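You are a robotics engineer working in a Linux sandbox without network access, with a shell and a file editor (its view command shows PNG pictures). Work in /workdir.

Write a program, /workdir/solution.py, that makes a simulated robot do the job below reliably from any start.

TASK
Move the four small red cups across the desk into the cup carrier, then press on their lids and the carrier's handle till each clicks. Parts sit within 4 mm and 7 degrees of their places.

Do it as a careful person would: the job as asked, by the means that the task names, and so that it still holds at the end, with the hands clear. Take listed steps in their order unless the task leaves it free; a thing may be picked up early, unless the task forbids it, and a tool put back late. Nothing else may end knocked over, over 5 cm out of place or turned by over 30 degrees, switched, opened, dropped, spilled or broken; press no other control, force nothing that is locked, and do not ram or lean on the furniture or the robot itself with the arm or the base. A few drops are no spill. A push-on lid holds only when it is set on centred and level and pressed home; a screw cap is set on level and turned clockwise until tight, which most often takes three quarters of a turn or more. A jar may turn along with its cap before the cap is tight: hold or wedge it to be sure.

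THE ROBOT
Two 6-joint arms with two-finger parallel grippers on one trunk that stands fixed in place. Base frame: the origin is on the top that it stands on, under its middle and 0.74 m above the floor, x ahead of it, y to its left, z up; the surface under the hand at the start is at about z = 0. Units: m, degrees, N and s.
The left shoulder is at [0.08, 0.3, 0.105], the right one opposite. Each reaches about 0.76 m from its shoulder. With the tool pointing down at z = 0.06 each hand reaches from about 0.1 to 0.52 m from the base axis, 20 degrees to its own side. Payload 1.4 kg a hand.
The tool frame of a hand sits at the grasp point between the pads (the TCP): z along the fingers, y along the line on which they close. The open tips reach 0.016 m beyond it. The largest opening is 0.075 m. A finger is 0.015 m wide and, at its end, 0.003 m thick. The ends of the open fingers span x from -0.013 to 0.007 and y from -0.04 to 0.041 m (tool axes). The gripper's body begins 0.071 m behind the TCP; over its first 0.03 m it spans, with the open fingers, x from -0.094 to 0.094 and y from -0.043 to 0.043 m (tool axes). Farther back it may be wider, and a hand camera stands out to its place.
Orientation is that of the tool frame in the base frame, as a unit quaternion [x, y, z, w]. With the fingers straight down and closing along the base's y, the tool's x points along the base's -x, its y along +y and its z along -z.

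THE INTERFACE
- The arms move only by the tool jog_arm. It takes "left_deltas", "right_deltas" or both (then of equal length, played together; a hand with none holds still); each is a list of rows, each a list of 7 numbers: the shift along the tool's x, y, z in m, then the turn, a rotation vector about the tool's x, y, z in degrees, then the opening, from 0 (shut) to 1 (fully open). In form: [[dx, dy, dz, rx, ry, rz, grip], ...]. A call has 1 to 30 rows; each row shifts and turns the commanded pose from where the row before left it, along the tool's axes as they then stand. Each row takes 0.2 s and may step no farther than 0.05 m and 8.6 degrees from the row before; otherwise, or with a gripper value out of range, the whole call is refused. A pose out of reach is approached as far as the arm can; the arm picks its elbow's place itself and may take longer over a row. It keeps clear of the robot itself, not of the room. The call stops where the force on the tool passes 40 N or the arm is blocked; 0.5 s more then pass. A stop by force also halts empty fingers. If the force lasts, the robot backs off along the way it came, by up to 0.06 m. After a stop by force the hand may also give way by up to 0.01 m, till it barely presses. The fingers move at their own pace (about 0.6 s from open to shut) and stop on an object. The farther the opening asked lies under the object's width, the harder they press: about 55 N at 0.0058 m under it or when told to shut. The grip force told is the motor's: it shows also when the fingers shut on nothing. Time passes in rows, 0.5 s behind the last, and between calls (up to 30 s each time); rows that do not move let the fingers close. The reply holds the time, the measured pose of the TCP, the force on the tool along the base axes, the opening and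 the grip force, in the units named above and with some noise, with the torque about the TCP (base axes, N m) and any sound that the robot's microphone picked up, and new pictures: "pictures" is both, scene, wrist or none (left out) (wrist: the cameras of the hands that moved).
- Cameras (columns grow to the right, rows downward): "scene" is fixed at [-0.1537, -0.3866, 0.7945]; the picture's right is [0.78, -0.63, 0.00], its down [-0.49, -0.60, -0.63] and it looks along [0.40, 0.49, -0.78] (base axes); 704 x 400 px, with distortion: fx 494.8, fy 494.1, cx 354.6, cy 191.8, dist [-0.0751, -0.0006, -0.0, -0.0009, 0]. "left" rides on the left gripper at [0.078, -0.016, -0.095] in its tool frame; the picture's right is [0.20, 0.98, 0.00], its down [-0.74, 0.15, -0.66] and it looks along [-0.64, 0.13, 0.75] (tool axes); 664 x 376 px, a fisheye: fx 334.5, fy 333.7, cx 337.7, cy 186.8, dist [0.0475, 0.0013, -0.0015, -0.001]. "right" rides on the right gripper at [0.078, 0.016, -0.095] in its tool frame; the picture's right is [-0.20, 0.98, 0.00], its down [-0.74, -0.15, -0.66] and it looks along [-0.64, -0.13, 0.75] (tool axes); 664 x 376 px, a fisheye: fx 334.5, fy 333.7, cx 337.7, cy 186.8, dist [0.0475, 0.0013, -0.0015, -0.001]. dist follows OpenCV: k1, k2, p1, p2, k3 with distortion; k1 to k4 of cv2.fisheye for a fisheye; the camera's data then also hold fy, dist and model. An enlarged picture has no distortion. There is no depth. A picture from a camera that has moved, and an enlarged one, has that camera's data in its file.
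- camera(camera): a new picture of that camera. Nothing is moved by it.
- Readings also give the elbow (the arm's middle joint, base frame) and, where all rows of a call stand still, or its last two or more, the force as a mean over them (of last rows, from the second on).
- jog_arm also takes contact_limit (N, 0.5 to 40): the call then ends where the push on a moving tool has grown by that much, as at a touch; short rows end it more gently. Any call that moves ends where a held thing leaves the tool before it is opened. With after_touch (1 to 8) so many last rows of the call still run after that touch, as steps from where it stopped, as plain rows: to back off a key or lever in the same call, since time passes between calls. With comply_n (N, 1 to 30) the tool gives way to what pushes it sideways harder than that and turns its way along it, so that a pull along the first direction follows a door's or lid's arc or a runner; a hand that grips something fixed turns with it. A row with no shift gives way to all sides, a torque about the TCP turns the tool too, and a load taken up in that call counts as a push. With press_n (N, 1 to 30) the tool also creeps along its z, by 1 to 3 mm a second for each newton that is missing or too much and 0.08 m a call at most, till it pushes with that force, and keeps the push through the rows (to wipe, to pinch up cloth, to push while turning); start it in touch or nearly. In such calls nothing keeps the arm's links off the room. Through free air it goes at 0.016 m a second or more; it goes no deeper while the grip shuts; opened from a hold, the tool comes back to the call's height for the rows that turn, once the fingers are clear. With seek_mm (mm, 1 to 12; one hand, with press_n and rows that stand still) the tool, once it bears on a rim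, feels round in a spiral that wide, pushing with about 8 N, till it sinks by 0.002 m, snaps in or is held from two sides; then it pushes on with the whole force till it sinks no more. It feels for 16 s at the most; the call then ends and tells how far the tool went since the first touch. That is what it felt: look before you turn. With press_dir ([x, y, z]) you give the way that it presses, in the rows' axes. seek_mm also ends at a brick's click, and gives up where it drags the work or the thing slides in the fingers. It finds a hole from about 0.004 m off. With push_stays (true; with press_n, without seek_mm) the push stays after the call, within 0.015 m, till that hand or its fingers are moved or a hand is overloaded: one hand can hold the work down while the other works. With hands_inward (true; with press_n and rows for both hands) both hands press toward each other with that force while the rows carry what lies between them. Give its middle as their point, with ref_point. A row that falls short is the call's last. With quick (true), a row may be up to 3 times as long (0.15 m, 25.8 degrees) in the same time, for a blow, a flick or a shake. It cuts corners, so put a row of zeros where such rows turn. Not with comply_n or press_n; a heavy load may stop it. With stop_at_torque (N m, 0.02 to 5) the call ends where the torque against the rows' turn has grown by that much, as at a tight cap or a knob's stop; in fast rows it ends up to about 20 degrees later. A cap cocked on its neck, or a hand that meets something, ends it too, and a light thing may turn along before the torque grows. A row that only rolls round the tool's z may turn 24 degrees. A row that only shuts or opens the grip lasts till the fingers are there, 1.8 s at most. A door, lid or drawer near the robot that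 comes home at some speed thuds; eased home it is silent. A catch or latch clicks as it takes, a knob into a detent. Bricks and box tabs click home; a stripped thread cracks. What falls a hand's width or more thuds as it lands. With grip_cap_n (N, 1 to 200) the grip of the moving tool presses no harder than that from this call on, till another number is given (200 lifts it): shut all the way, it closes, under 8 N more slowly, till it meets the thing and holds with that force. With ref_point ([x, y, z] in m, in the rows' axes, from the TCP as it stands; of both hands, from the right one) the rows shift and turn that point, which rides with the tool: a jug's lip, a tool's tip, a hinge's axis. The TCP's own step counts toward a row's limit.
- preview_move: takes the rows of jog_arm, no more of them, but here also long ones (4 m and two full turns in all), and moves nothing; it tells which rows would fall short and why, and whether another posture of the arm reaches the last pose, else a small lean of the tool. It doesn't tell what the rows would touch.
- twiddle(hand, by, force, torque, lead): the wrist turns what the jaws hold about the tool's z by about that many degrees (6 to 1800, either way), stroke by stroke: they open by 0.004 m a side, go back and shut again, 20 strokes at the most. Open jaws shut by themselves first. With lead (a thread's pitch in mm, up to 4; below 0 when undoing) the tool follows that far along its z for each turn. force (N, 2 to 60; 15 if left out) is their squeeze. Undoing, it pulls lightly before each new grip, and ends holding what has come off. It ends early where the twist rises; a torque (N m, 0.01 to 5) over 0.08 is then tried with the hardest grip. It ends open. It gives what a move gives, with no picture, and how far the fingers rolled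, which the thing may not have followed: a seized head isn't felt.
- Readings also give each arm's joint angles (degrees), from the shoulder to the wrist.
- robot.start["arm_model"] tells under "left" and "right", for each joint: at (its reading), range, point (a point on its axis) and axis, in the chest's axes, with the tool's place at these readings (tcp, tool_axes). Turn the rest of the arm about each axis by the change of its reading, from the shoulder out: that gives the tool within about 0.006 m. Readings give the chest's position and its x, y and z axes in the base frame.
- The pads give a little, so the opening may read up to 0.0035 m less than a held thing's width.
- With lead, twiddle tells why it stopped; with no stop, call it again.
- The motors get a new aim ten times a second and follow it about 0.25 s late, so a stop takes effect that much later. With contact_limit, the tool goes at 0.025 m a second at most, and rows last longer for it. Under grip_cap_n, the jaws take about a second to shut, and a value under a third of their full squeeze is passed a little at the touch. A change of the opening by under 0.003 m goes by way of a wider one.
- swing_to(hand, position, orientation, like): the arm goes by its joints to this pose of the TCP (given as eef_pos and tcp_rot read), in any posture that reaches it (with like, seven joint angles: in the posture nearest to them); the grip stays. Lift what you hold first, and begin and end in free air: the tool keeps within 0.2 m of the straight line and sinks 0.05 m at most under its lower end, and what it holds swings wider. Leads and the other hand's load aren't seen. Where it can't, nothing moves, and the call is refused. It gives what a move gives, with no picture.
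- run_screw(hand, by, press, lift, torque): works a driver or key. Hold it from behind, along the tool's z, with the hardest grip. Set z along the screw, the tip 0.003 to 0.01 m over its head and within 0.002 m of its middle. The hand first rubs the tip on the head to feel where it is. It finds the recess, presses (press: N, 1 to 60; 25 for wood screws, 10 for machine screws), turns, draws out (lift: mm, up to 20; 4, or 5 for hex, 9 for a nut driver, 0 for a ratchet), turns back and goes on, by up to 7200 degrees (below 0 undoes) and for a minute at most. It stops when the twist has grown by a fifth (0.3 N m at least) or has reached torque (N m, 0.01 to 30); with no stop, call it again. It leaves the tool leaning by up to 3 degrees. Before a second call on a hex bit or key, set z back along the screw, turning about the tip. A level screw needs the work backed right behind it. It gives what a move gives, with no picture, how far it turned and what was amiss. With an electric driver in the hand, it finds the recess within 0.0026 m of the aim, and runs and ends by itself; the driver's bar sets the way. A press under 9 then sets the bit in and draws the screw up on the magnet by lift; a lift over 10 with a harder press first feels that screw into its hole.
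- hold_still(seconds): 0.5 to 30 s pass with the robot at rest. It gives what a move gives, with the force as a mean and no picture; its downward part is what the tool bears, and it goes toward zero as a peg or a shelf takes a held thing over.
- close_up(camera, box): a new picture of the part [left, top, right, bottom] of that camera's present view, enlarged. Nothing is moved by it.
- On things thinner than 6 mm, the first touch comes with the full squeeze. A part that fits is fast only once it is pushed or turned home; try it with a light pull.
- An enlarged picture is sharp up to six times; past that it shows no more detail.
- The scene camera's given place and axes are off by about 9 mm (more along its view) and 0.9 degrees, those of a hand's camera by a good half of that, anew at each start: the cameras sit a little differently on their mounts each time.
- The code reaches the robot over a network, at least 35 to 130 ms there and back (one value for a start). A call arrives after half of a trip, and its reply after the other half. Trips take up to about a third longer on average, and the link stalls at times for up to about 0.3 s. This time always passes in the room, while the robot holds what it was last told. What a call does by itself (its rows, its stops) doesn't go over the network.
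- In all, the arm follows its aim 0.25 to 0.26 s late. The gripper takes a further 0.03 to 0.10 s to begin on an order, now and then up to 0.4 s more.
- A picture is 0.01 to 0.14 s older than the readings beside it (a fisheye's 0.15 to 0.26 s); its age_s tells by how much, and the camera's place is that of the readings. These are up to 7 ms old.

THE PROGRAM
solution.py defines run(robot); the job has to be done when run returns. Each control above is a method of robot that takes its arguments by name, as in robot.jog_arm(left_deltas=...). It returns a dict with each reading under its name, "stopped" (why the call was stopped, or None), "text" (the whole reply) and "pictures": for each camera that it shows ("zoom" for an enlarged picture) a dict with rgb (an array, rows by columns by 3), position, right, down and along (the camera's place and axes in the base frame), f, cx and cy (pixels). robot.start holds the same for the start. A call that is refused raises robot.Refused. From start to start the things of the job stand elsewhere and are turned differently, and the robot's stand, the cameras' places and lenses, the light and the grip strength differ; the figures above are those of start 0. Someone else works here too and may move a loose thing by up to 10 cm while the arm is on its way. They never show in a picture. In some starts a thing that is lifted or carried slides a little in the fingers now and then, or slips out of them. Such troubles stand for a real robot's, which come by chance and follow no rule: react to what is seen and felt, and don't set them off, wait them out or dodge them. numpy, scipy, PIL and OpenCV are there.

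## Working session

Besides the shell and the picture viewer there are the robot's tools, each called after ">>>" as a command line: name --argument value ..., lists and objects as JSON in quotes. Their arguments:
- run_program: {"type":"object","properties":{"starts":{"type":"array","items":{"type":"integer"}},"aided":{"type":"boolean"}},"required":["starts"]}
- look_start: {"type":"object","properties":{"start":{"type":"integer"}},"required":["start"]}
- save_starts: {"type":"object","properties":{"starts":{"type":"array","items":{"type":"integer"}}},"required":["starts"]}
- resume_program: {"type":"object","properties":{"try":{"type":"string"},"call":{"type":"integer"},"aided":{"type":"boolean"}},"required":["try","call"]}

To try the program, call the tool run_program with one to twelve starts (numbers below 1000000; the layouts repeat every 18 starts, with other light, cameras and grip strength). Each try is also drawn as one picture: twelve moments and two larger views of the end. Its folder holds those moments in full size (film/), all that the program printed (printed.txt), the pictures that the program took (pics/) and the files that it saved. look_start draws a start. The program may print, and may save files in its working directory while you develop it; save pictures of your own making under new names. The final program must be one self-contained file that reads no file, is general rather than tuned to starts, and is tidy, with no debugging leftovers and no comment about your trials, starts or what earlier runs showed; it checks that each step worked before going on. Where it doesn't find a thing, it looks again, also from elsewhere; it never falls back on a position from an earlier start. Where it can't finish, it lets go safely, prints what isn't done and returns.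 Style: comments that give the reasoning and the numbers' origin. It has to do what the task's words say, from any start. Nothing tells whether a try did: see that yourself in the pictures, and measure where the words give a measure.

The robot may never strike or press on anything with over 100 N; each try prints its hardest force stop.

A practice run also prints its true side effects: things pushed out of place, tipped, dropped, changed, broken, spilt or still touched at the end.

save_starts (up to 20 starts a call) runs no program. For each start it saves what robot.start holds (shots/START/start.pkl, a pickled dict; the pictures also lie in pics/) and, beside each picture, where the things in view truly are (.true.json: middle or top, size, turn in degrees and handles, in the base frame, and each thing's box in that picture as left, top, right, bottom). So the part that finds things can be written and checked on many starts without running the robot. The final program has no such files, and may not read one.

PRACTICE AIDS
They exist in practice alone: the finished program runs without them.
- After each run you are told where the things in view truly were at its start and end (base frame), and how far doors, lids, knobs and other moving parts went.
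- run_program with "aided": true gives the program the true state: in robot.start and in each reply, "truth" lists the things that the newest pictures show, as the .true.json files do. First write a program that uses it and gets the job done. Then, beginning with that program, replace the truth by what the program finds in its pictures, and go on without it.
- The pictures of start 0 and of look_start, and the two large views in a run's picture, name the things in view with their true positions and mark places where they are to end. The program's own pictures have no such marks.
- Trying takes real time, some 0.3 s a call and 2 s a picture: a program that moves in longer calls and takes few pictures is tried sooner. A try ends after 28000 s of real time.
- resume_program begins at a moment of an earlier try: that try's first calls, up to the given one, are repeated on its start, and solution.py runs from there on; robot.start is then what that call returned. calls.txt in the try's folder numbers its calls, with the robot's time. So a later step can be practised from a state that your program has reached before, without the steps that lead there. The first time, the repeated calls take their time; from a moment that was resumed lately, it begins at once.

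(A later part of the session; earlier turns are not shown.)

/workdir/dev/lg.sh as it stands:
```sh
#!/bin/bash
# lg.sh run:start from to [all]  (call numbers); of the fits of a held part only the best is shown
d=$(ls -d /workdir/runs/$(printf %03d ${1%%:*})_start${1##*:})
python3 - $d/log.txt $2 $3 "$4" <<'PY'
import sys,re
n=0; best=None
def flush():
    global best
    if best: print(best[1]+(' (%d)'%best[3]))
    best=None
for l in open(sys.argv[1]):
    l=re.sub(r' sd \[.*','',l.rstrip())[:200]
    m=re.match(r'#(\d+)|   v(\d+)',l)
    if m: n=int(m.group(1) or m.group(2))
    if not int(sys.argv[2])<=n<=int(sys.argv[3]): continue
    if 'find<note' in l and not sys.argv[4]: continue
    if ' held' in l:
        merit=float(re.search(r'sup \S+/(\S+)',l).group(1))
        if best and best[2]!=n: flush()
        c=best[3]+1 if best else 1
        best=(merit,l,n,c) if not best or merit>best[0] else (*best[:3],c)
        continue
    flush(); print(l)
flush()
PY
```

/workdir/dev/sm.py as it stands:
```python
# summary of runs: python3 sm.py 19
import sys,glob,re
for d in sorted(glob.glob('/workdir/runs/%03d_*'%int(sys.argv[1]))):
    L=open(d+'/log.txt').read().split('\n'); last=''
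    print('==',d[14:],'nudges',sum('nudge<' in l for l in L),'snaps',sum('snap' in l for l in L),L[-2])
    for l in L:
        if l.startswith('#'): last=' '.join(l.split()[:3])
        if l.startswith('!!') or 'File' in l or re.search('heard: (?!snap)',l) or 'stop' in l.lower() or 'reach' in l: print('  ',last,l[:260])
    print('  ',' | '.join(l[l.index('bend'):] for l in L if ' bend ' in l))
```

View /workdir/runs/023_start47/film.png

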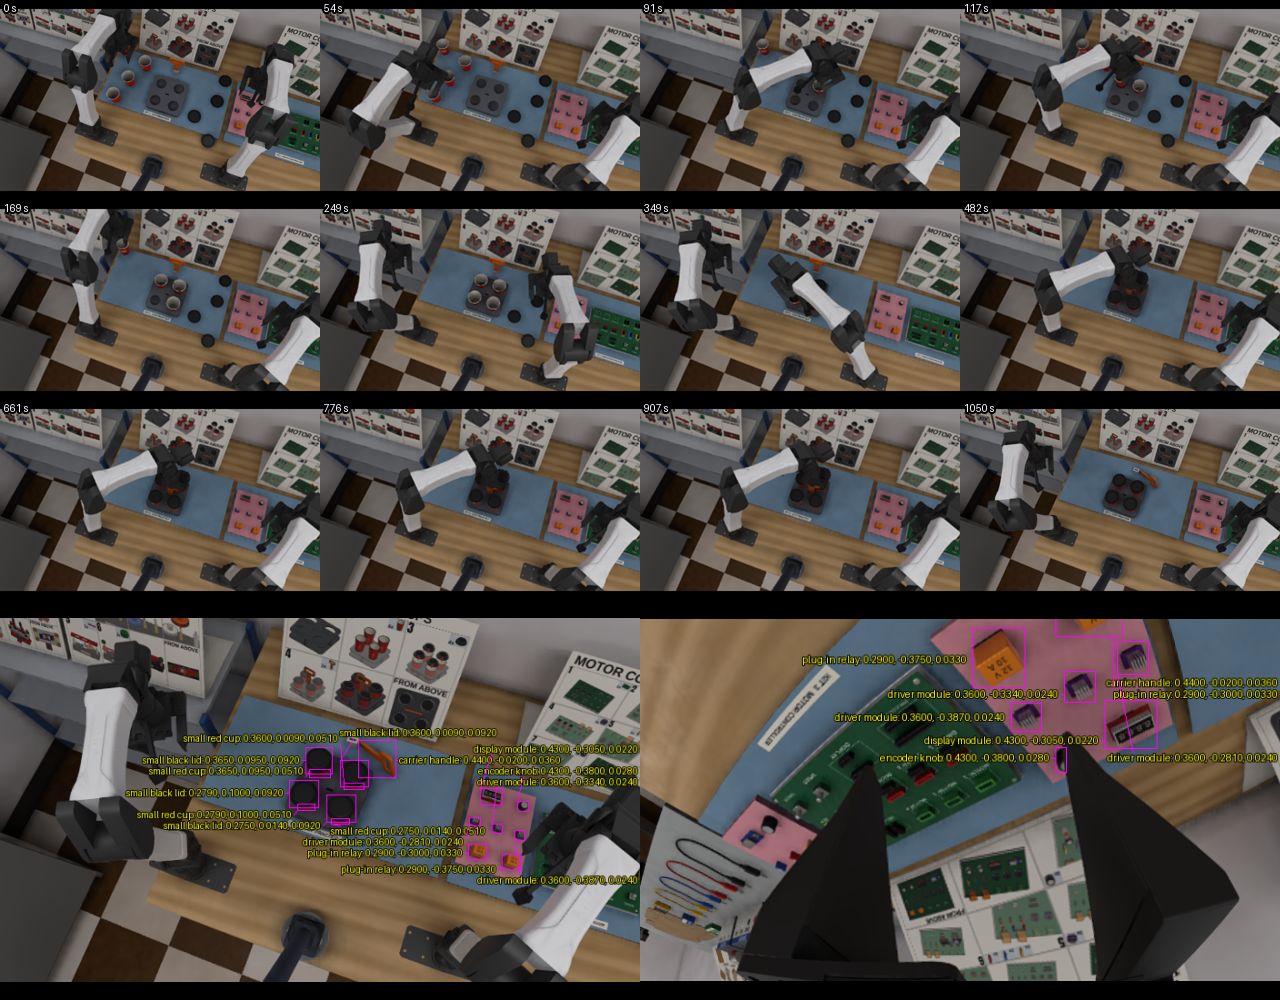

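```bash
cd /workdir/dev; sed -i "s/or 'stop' in l.lower() or 'reach' in l: print('  ',last,l\[:260\])/or 'stopped' in l or 'reach' in l: print('  ',last if l[0]!='#' else '',l[:230])/" sm.py; ./lg.sh 23:47 232 312 | grep -v "sits<"
```

```text
#232 395.9 l fingers<let_go n3 [369.3,89.0,100.6] F [2.2,-2.0,2.9] gap 75.1 0N
#233 397.5 l move<let_go n5 [368.6,89.7,134.3] F [-4.5,1.4,-2.9] gap 75.1 0N  err [-0.7,0.8,-2.4] rot [0.0,0.0,0.0]
   v234 track<put carrier [327.9,43.2,10.1] d [-1.9,0.9,-0.5] tilt [-0.1,0.2] yaw 90.2 sup 0.80/0.49 seen 0.63
#235 400.5 l move<go n7 [413.7,81.4,190.8] F [-9.6,4.4,-6.9] gap 75.1 0N  err [-1.4,-0.6,5.0] rot [-0.8,-0.4,-0.2]
#237 407.0 l move<go n20 [467.9,54.6,168.8] F [-3.4,0.9,0.4] gap 75.1 0N  err [1.2,3.1,-0.8] rot [-3.3,-6.4,0.3]
   v238 follow<take handle [467.6,40.0,12.2] d [-0.2,-4.6,0.9] tilt [-0.3,0.0] yaw 90.4 sup 0.97/0.72 seen 0.63
#239 408.7 l move<settle n5 [465.5,47.3,152.0] F [-6.8,4.5,-2.7] gap 75.1 0N  err [0.5,2.6,1.2] rot [0.0,-0.3,0.1]
   v240 follow<take handle [467.2,38.0,11.5] d [-0.4,-2.0,-0.7] tilt [-1.0,0.1] yaw 90.3 sup 0.94/0.70 seen 0.77
#241 411.5 l move<settle n10 [462.2,43.2,87.5] F [1.7,0.8,3.1] gap 75.1 0N  err [-2.2,-0.1,-2.0] rot [0.1,0.7,0.1]
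#242 412.9 l nudge<settle n4 [462.5,42.8,85.9] F [-6.3,3.8,1.0] gap 75.1 0N  e 1.6 1.8 went [0.1,0.0,0.3,-0.4,0.1,0.1]
#243 414.2 l nudge<settle n4 [465.0,42.1,88.2] F [-10.1,6.7,-3.8] gap 75.1 0N  e 1.6 2.0 went [0.1,0.1,-0.7,-0.0,0.5,-0.1]
   v244 follow<take handle [466.7,40.4,13.0] d [-0.5,2.4,1.5] tilt [-1.0,0.2] yaw 90.7 sup 0.68/0.47 seen 1.00
#245 415.8 l nudge<settle n4 [464.2,46.1,88.4] F [-9.0,3.9,-3.4] gap 75.1 0N  e 3.4 3.5 went [-0.4,-0.2,0.3,0.7,0.0,-0.2]
#246 417.1 l nudge<settle n4 [464.4,46.6,90.1] F [-10.1,3.2,-4.6] gap 75.1 0N  e 1.9 2.2 went [-0.0,0.0,-0.4,0.4,0.1,0.1]
#247 418.7 l nudge<settle n4 [465.4,49.3,90.3] F [-6.9,1.5,-3.2] gap 75.1 0N  e 1.5 1.6 went [-0.3,0.1,-0.2,0.3,0.0,0.1]
   v248 follow<take handle [467.5,40.7,13.3] d [0.8,0.3,0.3] tilt [-1.2,0.2] yaw 90.8 sup 0.64/0.42 seen 1.00
#249 424.6 l fingers<take n3 [466.8,50.1,93.1] F [-5.6,2.1,0.9] gap 6.7 35N grip_cap_n=6
#250 425.8 l fingers<take n3 [466.9,50.1,93.1] F [3.6,-1.3,4.8] gap 6.4 50N grip_cap_n=45
#251 427.3 l move<take n5 [466.3,50.7,123.8] F [-11.3,5.0,-5.9] gap 6.4 49N  err [-0.7,0.7,2.7] rot [0.0,0.0,0.0]
   v252 inspect<take held1.000 [466.3,42.2,45.7] d [-1.8,0.3,-1.3] tilt [-1.6,1.0] yaw 91.7 sup 0.98/0.70 seen 0.48 (1)
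#253 430.6 l move<go n12 [325.1,49.5,198.4] F [6.7,-3.8,4.7] gap 6.4 48N  err [-0.7,2.3,-2.5] rot [0.3,-0.2,-0.2]
   v254 inspect<align held1.000 [328.8,46.3,117.5] d [0.3,1.3,-2.1] tilt [-1.7,-0.4] yaw 90.7 sup 0.97/0.60 seen 0.53 (1)
   v254 track<align carrier [327.6,40.9,10.8] d [-0.3,-2.3,0.7] tilt [0.0,0.0] yaw 90.5 sup 0.81/0.55 seen 0.44
#255 433.1 l move<settle n7 [325.4,41.8,161.4] F [0.1,1.9,2.8] gap 6.4 49N  err [-0.0,1.1,3.0] rot [-0.1,-0.1,0.3]
   v256 inspect<align held1.000 [328.3,40.7,80.7] d [0.1,-0.1,-0.0] tilt [-0.5,-0.2] yaw 90.7 sup 0.95/0.69 seen 0.54 (1)
   v256 track<align carrier [327.9,39.8,10.9] d [0.3,-1.1,0.1] tilt [-0.3,-0.0] yaw 90.3 sup 0.76/0.47 seen 0.58
#257 435.2 l move<settle n5 [325.9,40.4,136.1] F [6.5,-3.9,2.2] gap 6.4 49N  err [0.3,0.2,-0.4] rot [0.3,-0.0,-0.1] off [0.6,-0.3,25.6]
   v258 inspect<align held1.000 [328.7,40.2,55.5] d [-0.2,0.4,0.0] tilt [0.2,-0.1] yaw 89.9 sup 0.95/0.63 seen 0.55 (1)
   v258 track<align carrier [327.9,39.5,11.1] d [-0.0,-0.2,0.2] tilt [-0.6,0.1] yaw 90.1 sup 0.78/0.49 seen 0.62
#259 437.1 l move<enter n5 [325.7,44.0,133.2] F [3.5,-3.1,8.4] gap 6.4 49N  err [-1.1,2.5,10.1] rot [-0.2,-0.9,-0.1] off [2.0,-0.2,22.1]
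#260 438.7 l move<enter n5 [325.9,43.5,132.5] F [3.0,-0.9,11.9] gap 6.4 50N  err [-0.8,2.0,12.4] rot [-0.6,-0.7,0.1] off [1.0,-0.2,21.4]
#261 440.5 l move<enter n6 [324.6,41.4,132.2] F [3.5,0.6,14.7] gap 6.4 49N  err [-1.0,1.1,15.1] rot [-0.8,-0.8,0.4] off [-0.3,-0.2,21.1]
#262 442.5 l move<enter n7 [324.2,41.1,131.9] F [1.8,1.3,16.0] gap 6.4 48N  err [-1.3,0.9,18.8] rot [-1.3,-1.4,0.4] off [-1.1,-0.6,20.8]
!! the handle did not go home put<work
#263 443.8 l recover<persist n4 [324.1,40.9,131.9] F [0.7,1.4,15.3] gap 6.4 49N
#264 445.4 l move<recover n5 [321.5,43.2,156.0] F [-4.8,5.6,-4.8] gap 6.4 49N  err [-2.7,2.3,-3.0] rot [0.1,0.1,-0.0] off [0.8,2.4,45.1]
#265 449.8 l move<go n18 [263.9,101.4,228.8] F [5.4,-2.5,4.2] gap 6.4 49N  err [1.9,-1.4,0.2] rot [-0.0,0.3,-0.2]
   v266 track<review carrier [329.8,41.5,9.1] d [2.0,1.9,-2.1] tilt [-0.2,0.4] yaw 90.4 sup 0.76/0.45 seen 0.75
#267 454.0 l move<go n16 [326.4,44.6,201.5] F [-3.1,3.0,-1.6] gap 6.4 48N  err [-2.1,3.1,-0.2] rot [0.4,0.1,0.2]
   v268 inspect<align held1.000 [328.6,44.0,120.5] d [0.0,-0.1,-0.1] tilt [0.1,0.4] yaw 90.8 sup 0.98/0.65 seen 0.53 (1)
   v268 track<align carrier [327.2,40.0,10.1] d [-2.6,-1.5,1.0] tilt [0.1,0.1] yaw 90.2 sup 0.80/0.52 seen 0.44
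#269 456.7 l move<settle n8 [326.1,38.8,157.3] F [8.0,-5.1,4.3] gap 6.4 49N  err [0.8,-1.0,-0.8] rot [-0.0,-0.0,-0.2] off [-1.0,-0.9,47.2]
   v270 inspect<align held1.000 [329.2,37.7,76.1] d [-0.1,-0.1,-0.2] tilt [-0.3,0.1] yaw 90.2 sup 0.95/0.67 seen 0.55 (1)
   v270 track<align carrier [328.5,38.9,11.4] d [1.3,-1.1,1.3] tilt [-0.5,-0.1] yaw 90.3 sup 0.77/0.47 seen 0.59
#271 458.8 l move<settle n5 [326.0,41.9,138.2] F [5.4,-5.2,3.2] gap 6.4 49N  err [-1.3,0.6,0.6] rot [0.2,0.1,-0.1] off [0.9,1.4,26.6]
   v272 inspect<align held1.000 [327.9,39.3,57.1] d [0.0,0.1,-0.0] tilt [-0.2,-0.2] yaw 89.8 sup 0.97/0.60 seen 0.55 (1)
   v272 track<align carrier [328.4,39.4,11.3] d [-0.0,0.5,-0.1] tilt [-0.6,0.1] yaw 90.2 sup 0.76/0.48 seen 0.62
#273 461.0 l move<enter n6 [324.9,44.0,133.1] F [4.2,-4.3,7.4] gap 6.4 49N  err [-2.3,2.2,9.5] rot [-0.4,-0.5,0.1] off [1.5,1.7,21.5]
#274 462.6 l move<enter n5 [325.1,43.6,132.5] F [-1.3,0.3,9.6] gap 6.4 49N  err [-2.1,1.9,11.9] rot [-0.6,-0.4,0.2] off [0.9,1.5,20.9]
#275 464.4 l move<enter n6 [325.3,43.2,132.2] F [2.4,-1.4,11.6] gap 6.4 49N  err [-1.9,1.6,14.6] rot [-0.8,-0.6,0.2] off [0.3,1.0,20.6]
#276 466.4 l move<enter n7 [325.4,43.4,132.0] F [0.3,-1.4,13.1] gap 6.4 48N  err [-1.9,1.6,18.5] rot [-1.2,-1.1,0.2] off [-0.3,0.2,20.5]
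!! the handle did not go home put<work
#277 467.7 l recover<persist n4 [325.8,43.0,132.0] F [0.9,-1.4,12.5] gap 6.4 48N
#278 469.3 l move<recover n5 [323.9,45.2,157.7] F [-6.3,3.9,-4.8] gap 6.4 48N  err [-1.9,2.2,-1.6] rot [0.0,-0.0,-0.2] off [1.1,1.7,46.4]
#279 473.8 l move<go n18 [263.7,101.8,230.0] F [5.8,-3.4,4.8] gap 6.4 49N  err [1.2,-0.8,1.4] rot [-0.4,0.1,-0.1]
   v280 track<review carrier [329.8,41.6,8.2] d [1.4,2.2,-3.1] tilt [-0.1,0.4] yaw 90.5 sup 0.76/0.45 seen 0.73
#281 477.9 l move<go n16 [327.5,41.4,200.5] F [-0.3,-0.2,1.7] gap 6.1 49N  err [-1.0,1.3,-0.6] rot [0.8,0.0,0.0]
   v282 inspect<align held1.000 [330.0,41.8,118.2] d [0.0,0.6,-1.4] tilt [-0.8,0.1] yaw 91.3 sup 0.97/0.67 seen 0.55 (1)
   v282 track<align carrier [328.0,39.1,10.8] d [-1.8,-2.5,2.6] tilt [-0.0,0.0] yaw 90.4 sup 0.84/0.53 seen 0.42
#283 480.4 l move<settle n7 [325.7,36.2,159.6] F [6.4,-4.5,3.1] gap 6.1 48N  err [-0.3,1.1,-0.8] rot [-0.4,0.2,0.5] off [-1.2,0.7,47.2]
   v284 inspect<align held1.000 [327.9,36.8,76.8] d [-0.1,-0.3,-0.0] tilt [-0.8,0.2] yaw 91.0 sup 0.95/0.65 seen 0.55 (1)
   v284 track<align carrier [328.3,39.0,11.4] d [0.3,-0.1,0.7] tilt [-0.4,-0.0] yaw 90.4 sup 0.76/0.48 seen 0.59
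#285 482.5 l move<settle n5 [326.0,36.2,139.0] F [6.8,-3.9,3.7] gap 6.1 48N  err [-0.3,0.6,-0.0] rot [0.3,0.0,-0.1] off [-0.7,0.3,26.0]
   v286 inspect<align held1.000 [328.7,37.9,56.5] d [-0.1,0.2,0.1] tilt [0.1,-0.0] yaw 90.0 sup 0.97/0.68 seen 0.55 (1)
   v286 track<align carrier [329.0,38.4,11.5] d [0.6,-0.6,0.1] tilt [-0.7,-0.1] yaw 90.2 sup 0.75/0.46 seen 0.62
#287 484.7 l move<enter n6 [326.1,38.9,137.2] F [3.2,-3.3,7.7] gap 6.1 48N  err [-1.5,2.3,12.1] rot [-0.3,-0.9,0.1] off [-0.0,0.2,24.1]
#288 486.4 l move<enter n6 [326.5,38.7,136.4] F [1.6,-2.2,12.5] gap 6.1 48N  err [-1.1,2.2,14.3] rot [-0.5,-0.9,0.2] off [-0.5,-0.2,23.3]
#289 488.4 l move<enter n7 [326.2,38.6,136.2] F [0.7,0.1,9.2] gap 6.1 49N  err [-1.5,2.1,17.1] rot [-0.9,-1.1,0.2] off [-1.2,-0.2,23.1]
#290 490.6 l move<enter n8 [325.9,38.4,135.9] F [-0.2,1.1,11.1] gap 6.1 48N  err [-1.8,2.0,20.8] rot [-1.3,-1.4,0.1] off [-2.0,-0.3,22.8]
!! the handle did not go home put<work
#291 492.0 l recover<persist n4 [326.2,38.0,135.9] F [-0.3,1.0,14.2] gap 6.1 48N
#292 493.5 l move<recover n5 [323.9,40.5,161.1] F [-6.8,4.6,-5.2] gap 6.1 48N  err [-2.4,2.5,0.2] rot [0.1,0.1,0.0] off [-0.2,1.8,48.2]
#293 497.9 l move<go n18 [263.4,100.0,229.2] F [4.7,-3.6,4.0] gap 6.1 47N  err [0.6,-1.8,0.5] rot [-0.3,0.0,-0.6]
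   v294 track<review carrier [330.9,40.7,9.3] d [2.0,2.4,-2.3] tilt [-0.3,0.3] yaw 90.6 sup 0.76/0.44 seen 0.73
#295 502.1 l move<go n16 [330.7,41.4,201.4] F [-5.2,5.5,-6.9] gap 6.1 47N  err [-0.7,2.7,-2.1] rot [0.8,-0.3,0.1]
   v296 inspect<align held1.000 [333.1,44.7,118.0] d [-0.1,1.0,-1.2] tilt [-0.3,-0.2] yaw 91.3 sup 0.98/0.65 seen 0.57 (1)
   v296 track<align carrier [327.2,39.5,10.6] d [-3.8,-1.3,1.4] tilt [-0.1,0.1] yaw 90.5 sup 0.81/0.52 seen 0.42
#297 504.6 l move<settle n7 [328.0,36.7,161.2] F [7.7,-3.5,4.6] gap 6.1 47N  err [0.8,1.3,-0.0] rot [0.1,-0.0,0.1] off [1.4,-2.7,48.0]
   v298 inspect<align held1.000 [330.5,39.6,77.7] d [-0.1,-0.2,-0.0] tilt [-0.5,-0.1] yaw 90.6 sup 0.95/0.65 seen 0.58 (1)
   v298 track<align carrier [328.1,38.4,11.5] d [1.0,-1.1,0.8] tilt [-0.5,-0.1] yaw 90.5 sup 0.78/0.48 seen 0.57
#299 506.6 l move<settle n5 [327.1,36.1,141.4] F [7.4,-3.8,3.5] gap 6.1 47N  err [-0.8,1.3,1.3] rot [-0.0,0.0,0.0] off [1.3,-1.0,27.3]
   v300 inspect<align held1.000 [329.9,39.2,57.9] d [0.0,0.3,-0.1] tilt [-0.4,-0.1] yaw 90.3 sup 0.98/0.68 seen 0.57 (1)
   v300 track<align carrier [328.8,37.9,11.1] d [0.7,-0.5,-0.4] tilt [-0.7,0.0] yaw 90.3 sup 0.74/0.49 seen 0.61
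#301 508.9 l move<enter n6 [327.9,38.7,140.4] F [5.1,-4.0,8.9] gap 6.1 48N  err [-2.1,3.0,14.6] rot [-0.7,-0.9,0.2] off [1.8,-1.0,26.6]
#302 510.8 l move<enter n7 [326.3,36.4,139.6] F [2.5,0.2,14.0] gap 6.1 48N  err [-2.2,2.1,16.8] rot [-0.9,-1.0,0.1] off [0.6,-1.0,25.7]
#303 512.8 l move<enter n7 [326.2,36.2,139.3] F [-0.5,3.5,11.9] gap 6.1 48N  err [-2.4,2.0,19.5] rot [-1.1,-1.2,0.0] off [0.0,-1.2,25.4]
#304 515.0 l move<enter n8 [326.2,35.9,139.0] F [1.4,1.0,16.0] gap 6.1 47N  err [-2.4,1.7,23.2] rot [-1.4,-1.5,-0.0] off [-0.7,-1.6,25.1]
!! the handle did not go home put<work
#305 516.4 l recover<persist n4 [326.5,35.5,139.0] F [1.2,1.9,16.2] gap 6.1 48N
#306 517.7 l move<recover n4 [323.9,36.8,159.5] F [-6.0,5.5,-4.7] gap 6.1 48N  err [-2.5,1.4,-2.2] rot [0.2,0.3,-0.1] off [-0.1,1.1,45.8]
#307 522.3 l move<go n19 [263.8,99.4,230.2] F [6.0,-1.8,5.4] gap 6.1 47N  err [1.0,-2.1,1.4] rot [-0.5,0.3,-0.2]
   v308 track<review carrier [330.8,40.4,8.8] d [2.0,2.5,-2.2] tilt [-0.2,0.4] yaw 90.7 sup 0.77/0.45 seen 0.72
#309 526.5 l move<go n16 [327.0,41.8,203.5] F [-5.8,4.3,-5.7] gap 6.1 48N  err [-2.9,4.0,-0.8] rot [-0.6,-1.2,0.1]
   v310 inspect<align held1.000 [330.7,44.8,119.4] d [0.0,0.5,-0.6] tilt [-1.5,-0.9] yaw 91.4 sup 0.95/0.70 seen 0.58 (1)
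   v310 track<align carrier [327.7,38.6,10.6] d [-3.1,-1.8,1.7] tilt [-0.1,0.1] yaw 90.5 sup 0.82/0.53 seen 0.41
#311 529.1 l move<settle n8 [325.2,35.7,162.6] F [5.5,-4.0,4.6] gap 6.1 48N  err [-1.2,1.0,1.2] rot [-0.1,0.3,-0.2] off [2.7,1.6,49.2]
   v312 inspect<align held1.000 [327.3,40.7,77.9] d [-0.2,0.5,-0.9] tilt [0.2,0.4] yaw 90.3 sup 0.91/0.63 seen 0.58 (1)
   v312 track<align carrier [327.9,38.0,10.4] d [0.2,-0.6,-0.1] tilt [-0.3,0.0] yaw 90.4 sup 0.79/0.49 seen 0.57
```

```bash
cd /workdir/dev; python3 show.py 23:47 1 3 252:230,20,480,300 258:230,20,480,300 300:230,20,480,300 358:230,20,480,300 252:230,20,480,300r 258:230,20,480,300r 300:230,20,480,300r 358:230,20,480,300r; python3 - <<'EOF'
import cv2,numpy as np
a=cv2.imread('/workdir/dev/a.png'); H,W=378,666
t=[a[i*H:(i+1)*H,j*W:j*W+340] for i in range(a.shape[0]//H) for j in range(3)]
t=[x for x in t if x.any()]
while len(t)%6: t.append(0*t[0])
cv2.imwrite('/workdir/dev/a.png',np.vstack([np.hstack(t[i:i+6]) for i in range(0,len(t),6)]))
EOF
```

```text
(no output)
```

View /workdir/dev/a.png

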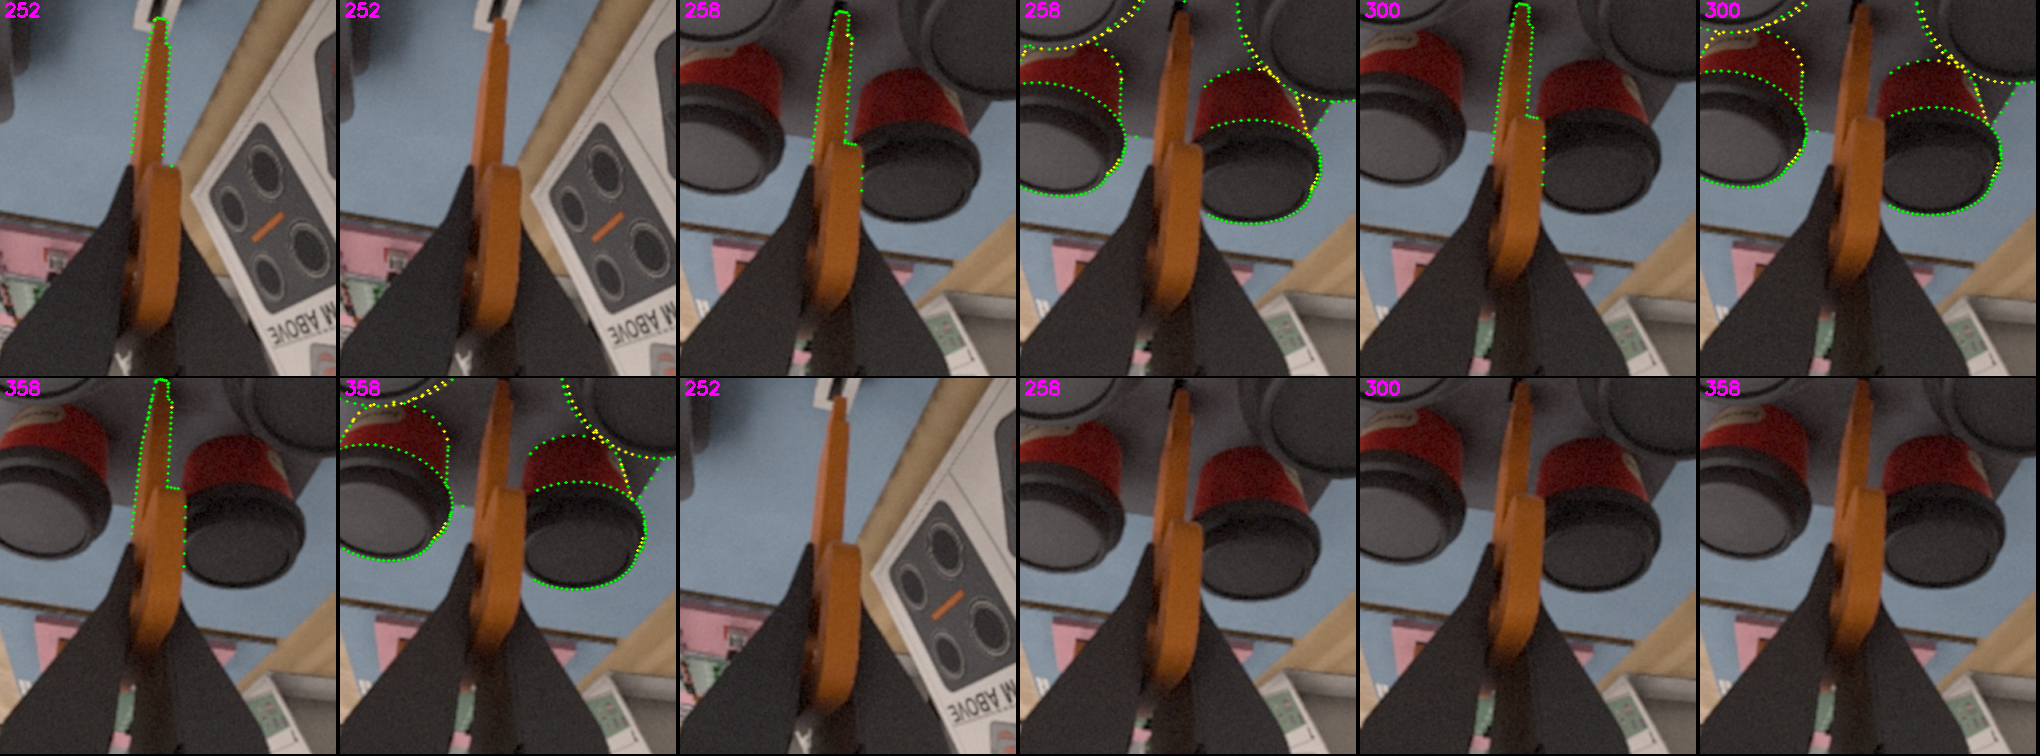

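```bash
cd /workdir/dev; ./lg.sh 23:43 52 72 | cut -c1-260; echo; ./lg.sh 23:53 250 270 | grep -v "sits<"; echo;  ./lg.sh 23:45 250 262; echo; ./lg.sh 23:49 296 310
```

```text
#52 105.4 l move<settle n5 [362.7,336.3,107.5] F [6.6,1.9,2.3] gap 75.0 0N  err [-0.4,0.5,-0.1] rot [0.1,-0.0,0.1]
   v53 follow<take cup [365.9,337.1,9.4] d [-1.2,-0.2,0.0] tilt [0.4,-0.2] yaw -0.0 sup 0.94/0.79 seen 1.00
#54 107.4 l move<settle n6 [360.9,336.1,75.2] F [0.0,0.1,3.5] gap 75.0 0N  err [-1.0,0.5,0.1] rot [0.2,-0.5,0.0]
   v55 follow<take cup [365.9,336.8,8.9] d [0.0,-0.4,-0.5] tilt [0.4,-0.0] yaw -0.0 sup 0.95/0.70 seen 0.93
#56 109.9 l fingers<take n3 [361.0,335.7,73.3] F [1.1,0.6,2.7] gap 52.4 4N grip_cap_n=6
#57 111.1 l fingers<take n3 [361.1,335.7,73.3] F [1.1,1.0,3.4] gap 52.4 4N grip_cap_n=6
#58 112.7 l move<take n5 [361.7,335.7,100.1] F [0.5,0.3,-3.8] gap 52.4 4N  err [0.5,0.2,-1.3] rot [-0.0,0.5,-0.1]

#250 365.7 l move<settle n3 [276.5,42.3,117.2] F [1.5,1.1,3.7] gap 61.2 30N  err [-0.1,1.2,-0.9] rot [-0.2,0.1,0.0] off [1.2,0.1,10.1]
#251 367.0 l nudge<settle n4 [275.4,41.3,117.2] F [0.3,1.5,3.2] gap 61.2 29N  e 1.4 1.5 went [0.3,0.1,-0.1,0.1,0.2,0.3]
   v252 track<align carrier [327.8,91.8,11.1] d [-0.8,1.0,-0.4] tilt [-0.1,0.1] yaw 89.5 sup 0.64/0.33 seen 0.67
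#253 368.6 l nudge<settle n4 [276.5,42.2,116.8] F [0.7,1.3,3.0] gap 61.2 28N  e 1.8 1.8 went [-0.1,-0.1,0.2,-0.1,0.3,-0.2]
   v254 track<align carrier [327.2,91.7,10.8] d [-0.7,-0.1,-0.3] tilt [-0.0,0.2] yaw 89.5 sup 0.63/0.33 seen 0.67
#255 370.5 l move<press n5 [275.7,42.5,107.6] F [1.4,-0.5,3.9] gap 61.2 29N  err [-0.3,0.4,0.9] rot [-0.0,-0.3,-0.0] off [0.3,0.2,0.9]
#256 371.6 l move<press n3 [275.5,41.9,106.3] F [1.4,-1.9,11.7] gap 61.2 29N  heard: snap err [-0.4,-0.2,7.5] rot [-0.3,-0.3,-0.1] off [-0.3,0.3,-0.5]
#257 372.6 l move<press n2 [275.7,41.9,106.7] F [-0.2,0.7,5.2] gap 61.2 28N  err [0.1,-0.2,0.3] rot [-0.0,-0.0,-0.0] off [-0.5,0.2,-0.2]
#258 374.2 l fingers<let_go n3 [274.3,44.2,102.9] F [-0.5,0.1,2.9] gap 74.9 0N
#259 375.8 l move<let_go n5 [272.7,47.0,133.3] F [0.6,0.1,-4.4] gap 74.9 0N  err [-1.6,2.8,-8.6] rot [0.9,0.7,-0.0]
   v260 track<put carrier [325.9,92.4,12.3] d [-1.3,0.8,1.5] tilt [-0.1,0.7] yaw 89.7 sup 0.84/0.39 seen 0.82
!! the left hand has no way to [-0.     0.465  0.188] route<go
#261 380.5 l recover<persist n4 [272.5,47.2,133.9] F [0.5,-0.4,-4.3] gap 74.9 0N
#262 382.3 l move<let_go n6 [271.6,47.6,182.3] F [-2.9,5.8,-4.9] gap 74.9 0N  err [-0.8,0.4,0.8] rot [-0.5,-0.3,-0.3]
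#264 386.0 l move<go n8 [286.3,116.3,210.0] F [-6.0,3.6,-6.0] gap 74.9 0N  err [0.5,2.2,0.8] rot [0.2,-0.4,0.1]
   v265 track<review carrier [326.0,93.5,10.5] d [0.1,1.0,-1.8] tilt [-0.1,0.7] yaw 89.7 sup 0.84/0.46 seen 0.90
!! the left hand cannot reach [0.065 0.407 0.211] reachable<move
#266 391.0 l recover<persist n4 [286.5,116.3,210.3] F [-5.0,3.7,-4.5] gap 74.9 0N
#268 393.3 l move<go n2 [279.4,119.5,210.8] F [3.0,-4.5,4.3] gap 74.9 0N  err [0.1,-0.4,1.5] rot [-0.2,0.2,-0.1]
   v269 track<review carrier [327.3,92.1,11.7] d [1.3,-1.4,1.1] tilt [-0.2,0.4] yaw 89.8 sup 0.82/0.45 seen 0.92
#270 399.0 l move<go n10 [425.2,108.3,187.1] F [-5.1,1.0,-3.8] gap 74.9 0N  err [-0.6,0.5,-1.7] rot [-0.2,0.4,-0.2]

#250 431.9 l move<go n12 [327.1,96.8,199.2] F [6.7,-2.7,3.9] gap 6.1 54N  err [-0.3,-3.5,-1.2] rot [0.4,0.3,0.0]
   v251 inspect<align held1.000 [327.8,91.4,123.0] d [-0.0,0.1,0.4] tilt [-0.6,0.9] yaw 89.6 sup 0.92/0.56 seen 0.42 (1)
   v251 track<align carrier [326.7,93.2,11.6] d [-0.7,-1.0,-0.4] tilt [0.2,0.3] yaw 89.9 sup 0.79/0.53 seen 0.57
#252 435.0 l move<settle n8 [324.9,99.4,154.3] F [6.8,-3.1,3.2] gap 6.1 54N  err [-1.6,1.9,-0.5] rot [0.2,0.3,0.3] off [2.2,1.9,47.5]
#253 436.4 l nudge<settle n4 [326.0,98.7,154.4] F [6.0,-2.7,3.5] gap 6.1 54N  e 2.1 2.1 went [0.1,0.0,-0.0,-0.3,0.2,-0.1]
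   v254 inspect<align held1.000 [327.2,94.4,78.5] d [-0.2,-0.0,0.4] tilt [-0.3,0.4] yaw 90.1 sup 0.98/0.62 seen 0.43 (1)
   v254 track<align carrier [326.7,93.3,11.8] d [0.0,0.1,0.3] tilt [0.0,0.4] yaw 89.9 sup 0.78/0.49 seen 0.68
#255 438.6 l move<settle n5 [326.0,97.7,132.6] F [6.5,-3.2,2.1] gap 6.1 54N  err [-0.3,0.3,-0.1] rot [0.1,-0.1,0.1] off [0.5,0.2,25.8]
   v256 inspect<align held1.000 [328.2,93.8,56.6] d [-0.0,0.2,-0.0] tilt [0.1,0.0] yaw 90.0 sup 0.98/0.65 seen 0.43 (1)
   v256 track<align carrier [327.4,92.9,11.9] d [0.7,-0.4,0.0] tilt [-0.1,0.3] yaw 89.8 sup 0.80/0.52 seen 0.68
#257 441.1 l move<enter n6 [324.8,97.2,121.5] F [5.7,-2.8,3.7] gap 6.1 54N  err [-2.1,-0.2,2.8] rot [0.5,-0.1,-0.3] off [0.4,1.9,14.7]
#258 442.6 l move<enter n4 [325.9,98.6,120.7] F [0.8,-1.5,6.8] gap 6.1 53N  err [-1.9,-0.1,5.1] rot [0.5,-0.2,-0.6] off [0.6,1.8,14.1]
#259 444.0 l move<enter n4 [325.9,98.7,120.4] F [-0.4,-0.6,8.0] gap 6.1 54N  err [-1.8,0.0,7.7] rot [0.3,-0.3,-0.2] off [0.4,1.5,13.6]
#260 445.7 l move<enter n5 [326.0,98.7,120.3] F [1.9,-2.3,12.1] gap 6.1 54N  err [-1.5,0.4,11.6] rot [0.2,-0.4,-0.2] off [0.6,1.0,13.5]
!! the handle did not go home put<work
#261 447.1 l recover<persist n4 [326.5,96.5,108.8] F [-0.5,0.4,2.9] gap 6.1 53N
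#262 449.2 l move<recover n7 [326.8,95.3,155.3] F [-5.4,4.2,-5.0] gap 6.1 54N  err [0.5,-0.8,0.7] rot [-0.2,-0.1,-0.2] off [-2.9,0.9,48.8]

#296 449.0 l nudge<settle n4 [281.9,45.9,156.0] F [4.4,-3.0,2.4] gap 6.2 51N  e 1.5 1.7 went [-0.0,0.1,0.4,-0.2,0.2,0.0]
   v297 inspect<align held1.000 [276.5,44.7,79.5] d [-0.1,-0.1,0.1] tilt [0.2,-0.2] yaw 90.1 sup 0.95/0.66 seen 0.52 (1)
   v297 track<align carrier [275.3,45.0,12.5] d [-0.0,-0.8,0.6] tilt [-0.1,0.1] yaw 89.5 sup 0.78/0.41 seen 0.64
#298 451.1 l move<settle n5 [281.6,48.3,132.2] F [3.3,-6.6,3.1] gap 6.2 52N  err [-0.8,0.4,-2.2] rot [0.2,0.2,0.1] off [0.6,1.1,23.8]
   v299 inspect<align held1.000 [274.8,46.0,55.5] d [0.1,0.3,0.1] tilt [0.3,0.1] yaw 89.3 sup 0.98/0.73 seen 0.52 (1)
   v299 track<align carrier [275.5,43.9,12.4] d [0.3,-1.0,-0.1] tilt [-0.4,0.1] yaw 89.4 sup 0.75/0.40 seen 0.67
#300 453.0 l nudge<settle n4 [281.7,48.0,132.2] F [3.7,-4.7,1.7] gap 6.2 51N  e 2.4 2.5 went [0.1,-0.1,0.2,-0.2,0.1,0.0]
#301 454.4 l nudge<settle n4 [282.5,46.4,132.3] F [3.0,-4.8,2.5] gap 6.2 52N  e 2.3 2.3 went [0.0,0.0,-0.1,-0.3,-0.1,-0.0]
   v302 inspect<align held1.000 [276.6,44.7,55.4] d [0.1,0.0,-0.1] tilt [-0.1,-0.1] yaw 89.5 sup 0.98/0.76 seen 0.52 (1)
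   v302 track<align carrier [275.5,45.5,12.2] d [0.0,1.5,-0.3] tilt [-0.2,0.2] yaw 89.6 sup 0.75/0.41 seen 0.66
#303 456.2 l nudge<settle n4 [281.6,47.0,129.7] F [1.7,-4.2,0.2] gap 6.2 51N  e 1.7 1.7 went [0.1,-0.2,0.8,-0.6,-0.0,0.1]
   v304 inspect<align held1.000 [276.4,45.0,52.8] d [0.1,-0.1,0.0] tilt [-0.2,-0.0] yaw 89.3 sup 0.98/0.76 seen 0.52 (1)
   v304 track<align carrier [276.0,45.2,12.1] d [0.4,-0.3,-0.0] tilt [-0.3,0.2] yaw 89.6 sup 0.72/0.40 seen 0.66
#305 458.4 l move<enter n5 [281.9,46.0,127.0] F [4.5,-5.1,4.6] gap 6.2 51N  err [-0.3,-1.5,7.2] rot [-0.7,-0.7,0.0] off [-2.5,-0.7,19.2]
#306 459.9 l move<enter n5 [282.6,46.1,126.2] F [-0.3,-1.0,7.3] gap 6.2 52N  err [-1.0,-2.5,9.7] rot [-1.1,-0.4,-0.0] off [-4.1,0.4,18.8]
#307 461.5 l move<enter n5 [283.1,46.4,126.0] F [0.4,-1.0,10.4] gap 6.2 51N  err [-0.7,-2.5,12.2] rot [-1.2,-0.6,-0.0] off [-4.3,-0.2,18.2]
#308 463.3 l move<enter n6 [283.2,46.7,125.8] F [-0.4,-3.0,12.9] gap 6.2 52N  err [-0.5,-2.0,16.1] rot [-1.5,-0.9,-0.1] off [-4.2,-0.7,18.1]
!! the handle did not go home put<work
#309 464.7 l recover<persist n4 [283.3,46.6,125.7] F [0.2,-2.7,11.1] gap 6.2 52N
#310 466.3 l move<recover n5 [283.4,48.4,157.7] F [-4.3,4.7,-5.3] gap 6.2 51N  err [-0.1,1.5,2.1] rot [-0.1,-0.2,-0.1]Traceback (most recent call last):
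  File "<stdin>", line 14, in <module>
AttributeError: 'NoneType' object has no attribute 'group'
```

```bash
cd /workdir/dev; sed -i "s/if ' held' in l:/if re.search(r' held[01]',l):/" lg.sh; ./lg.sh 23:43 58 72 | cut -c1-230; grep "find<note handle" ../runs/023_*/log.txt | awk '{split($5,a,/[\[,\]]/); if (a[2]<400 || a[2]>480) print}' | cut -c1-200; python3 show.py 23:43 1 2 59r 63r 65r 67r
```

```text
#58 112.7 l move<take n5 [361.7,335.7,100.1] F [0.5,0.3,-3.8] gap 52.4 4N  err [0.5,0.2,-1.3] rot [-0.0,0.5,-0.1]
   v59 inspect<take held0.955 [365.2,337.2,35.5] d [-0.2,0.7,1.9] tilt [-0.1,0.4] yaw 6.8 sup 0.91/0.67 seen 0.67 (10)
#60 116.6 l move<go n14 [367.8,164.9,135.0] F [6.4,-1.6,2.1] gap 33.8 0N stopped in row 13 (left hand): the held thing left the tool; the commanded pose is now the measured one stopped in row 13 (left
!! the left hand did not get where it was sent move<go
#61 118.0 l recover<persist n4 [367.5,166.1,135.5] F [5.1,-2.1,1.8] gap 15.5 0N
#62 119.4 l move<recover n4 [364.8,167.1,152.6] F [-4.9,1.3,-4.8] gap 0.0 39N
!! the cup slipped out of the fingers move<recover
#63 120.7 l recover<persist n4 [364.6,167.1,152.7] F [-3.3,2.1,-3.9] gap 0.0 38N
#64 122.5 l fingers<let_go n3 [364.5,166.9,152.6] F [0.5,-0.4,0.3] gap 13.0 0N
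#65 123.9 l move<let_go n4 [362.5,168.7,198.2] F [-7.2,2.2,-6.2] gap 13.0 0N  err [-2.5,1.2,20.0] rot [0.0,-0.0,-0.0]
#66 125.9 l fingers<let_go n3 [362.2,168.4,198.1] F [-0.9,0.4,-0.6] gap 74.7 0N
#68 130.4 l move<go n7 [282.8,129.1,208.1] F [5.2,-3.1,3.8] gap 74.7 0N  err [0.9,0.0,-0.3] rot [-0.3,0.3,0.1]
   v69 track<review carrier [327.2,94.1,9.8] d [-0.3,0.4,-0.0] tilt [-0.6,-0.1] yaw 90.0 sup 0.95/0.67 seen 0.88
   v69 sits<review cup [369.6,52.0,14.8] d [-0.6,1.0,1.0] tilt [-0.4,-0.2] yaw 90.0 sup 0.63/0.48 seen 1.00
   v69 sits<review cup [283.4,51.5,12.8] d [-0.7,0.6,-0.8] tilt [-1.5,-1.5] yaw 90.0 sup 0.06/0.05 seen 1.00
   v69 sits<review cup [371.4,137.9,14.1] d [1.2,0.7,1.2] tilt [-2.4,1.6] yaw 90.0 sup 0.08/0.04 seen 1.00
   v69 sits<review cup [284.7,137.0,13.3] d [0.7,-0.2,0.6] tilt [-0.6,0.9] yaw 90.0 sup 0.05/0.05 seen 0.50
   v69 sits<review lid [375.1,52.3,86.8] d [5.0,0.5,3.0] tilt [2.6,1.5] yaw 90.0 sup 0.26/0.20 seen 1.00
   v69 sits<review lid [283.8,50.6,84.0] d [-0.1,-1.1,0.4] tilt [-0.5,-0.4] yaw 90.0 sup 0.06/0.03 seen 1.00
   v69 sits<review lid [369.5,139.5,82.1] d [-0.6,1.5,-0.8] tilt [0.5,-0.3] yaw 90.0 sup 0.12/0.08 seen 1.00
   v69 sits<review lid [285.3,136.3,83.9] d [1.4,-1.6,1.3] tilt [-1.0,-0.4] yaw 90.0 sup 0.03/0.03 seen 0.79
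   v69 sits<review handle [326.8,95.1,28.0] d [-0.4,0.8,-0.7] tilt [-1.8,-1.1] yaw 89.9 sup 0.03/0.02 seen 1.00
#70 139.4 l move<go n13 [332.0,257.0,146.6] F [5.3,-1.0,2.7] gap 74.7 0N  err [-0.5,1.5,2.2] rot [0.4,0.2,0.5]
#72 144.1 l move<go n5 [353.5,252.5,128.0] F [5.3,-1.5,2.0] gap 74.7 0N  err [0.1,0.3,0.1] rot [-0.1,-0.0,-0.5]
../runs/023_start36/log.txt:   v52 find<note handle [589.9,-28.2,8.7] d [-2.1,-0.2,-1.3] tilt [-0.0,-0.3] yaw 2.4 sup 0.59/0.33 seen 0.43 sd [7.9,4.7,3.2]
../runs/023_start37/log.txt:   v207 find<note handle [482.2,99.9,13.8] d [-5.8,-0.1,3.8] tilt [0.8,-0.9] yaw 114.5 sup 0.67/0.42 seen 0.35 sd [4.7,2.3,3.2]
../runs/023_start43/log.txt:   v71 find<note handle [487.8,80.0,12.2] d [-0.2,-0.0,2.2] tilt [0.1,1.5] yaw 19.1 sup 0.59/0.42 seen 0.30 sd [5.2,3.7,4.1]
../runs/023_start45/log.txt:   v18 find<note handle [614.4,227.5,10.6] d [-1.6,-4.5,0.6] tilt [-3.0,0.1] yaw -8.0 sup 0.68/0.41 seen 0.34 sd [7.6,0.8,5.2]
../runs/023_start45/log.txt:   v141 find<note handle [504.1,125.2,8.5] d [0.1,1.2,-1.5] tilt [-0.2,-0.2] yaw 98.1 sup 0.84/0.61 seen 0.30 sd [6.1,5.3,3.8]
../runs/023_start47/log.txt:   v135 find<note handle [612.1,192.9,7.7] d [0.1,-3.1,-2.3] tilt [-0.1,-1.0] yaw 62.1 sup 0.74/0.41 seen 0.34 sd [7.0,5.9,3.4]
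../runs/023_start48/log.txt:   v18 find<note handle [295.3,-291.8,9.6] d [3.3,0.2,-0.4] tilt [-0.0,-1.8] yaw 94.5 sup 0.64/0.50 seen 0.40 sd [1.0,8.4,4.4]
../runs/023_start48/log.txt:   v21 find<note handle [496.8,20.5,-1.6] d [0.8,0.5,-11.6] tilt [1.6,-0.4] yaw 60.2 sup 0.65/0.39 seen 0.64 sd [3.2,2.6,1.6]
../runs/023_start48/log.txt:   v132 find<note handle [505.1,69.0,1.9] d [1.1,1.0,-8.1] tilt [-1.0,-1.0] yaw 120.6 sup 0.59/0.42 seen 0.56 sd [4.6,3.7,2.4]
../runs/023_start51/log.txt:   v18 find<note handle [493.3,137.5,8.3] d [-2.7,5.5,-1.7] tilt [2.1,-0.9] yaw 42.9 sup 0.61/0.27 seen 0.36 sd [8.0,2.2,3.6]
../runs/023_start51/log.txt:   v147 find<note handle [485.2,152.1,13.2] d [-6.8,0.1,3.2] tilt [0.2,-0.6] yaw 117.5 sup 0.75/0.58 seen 0.35 sd [1.5,0.9,0.6]
../runs/023_start53/log.txt:   v18 find<note handle [488.2,80.7,6.8] d [-3.8,4.7,-3.2] tilt [1.0,-0.8] yaw 60.6 sup 0.57/0.44 seen 0.62 sd [4.2,3.0,5.2]
../runs/023_start53/log.txt:   v19 find<note handle [-14.2,502.5,8.9] d [-2.2,-1.5,-1.1] tilt [0.1,-0.0] yaw 76.4 sup 0.56/0.50 seen 1.00 sd [1.7,6.0,6.4]
```

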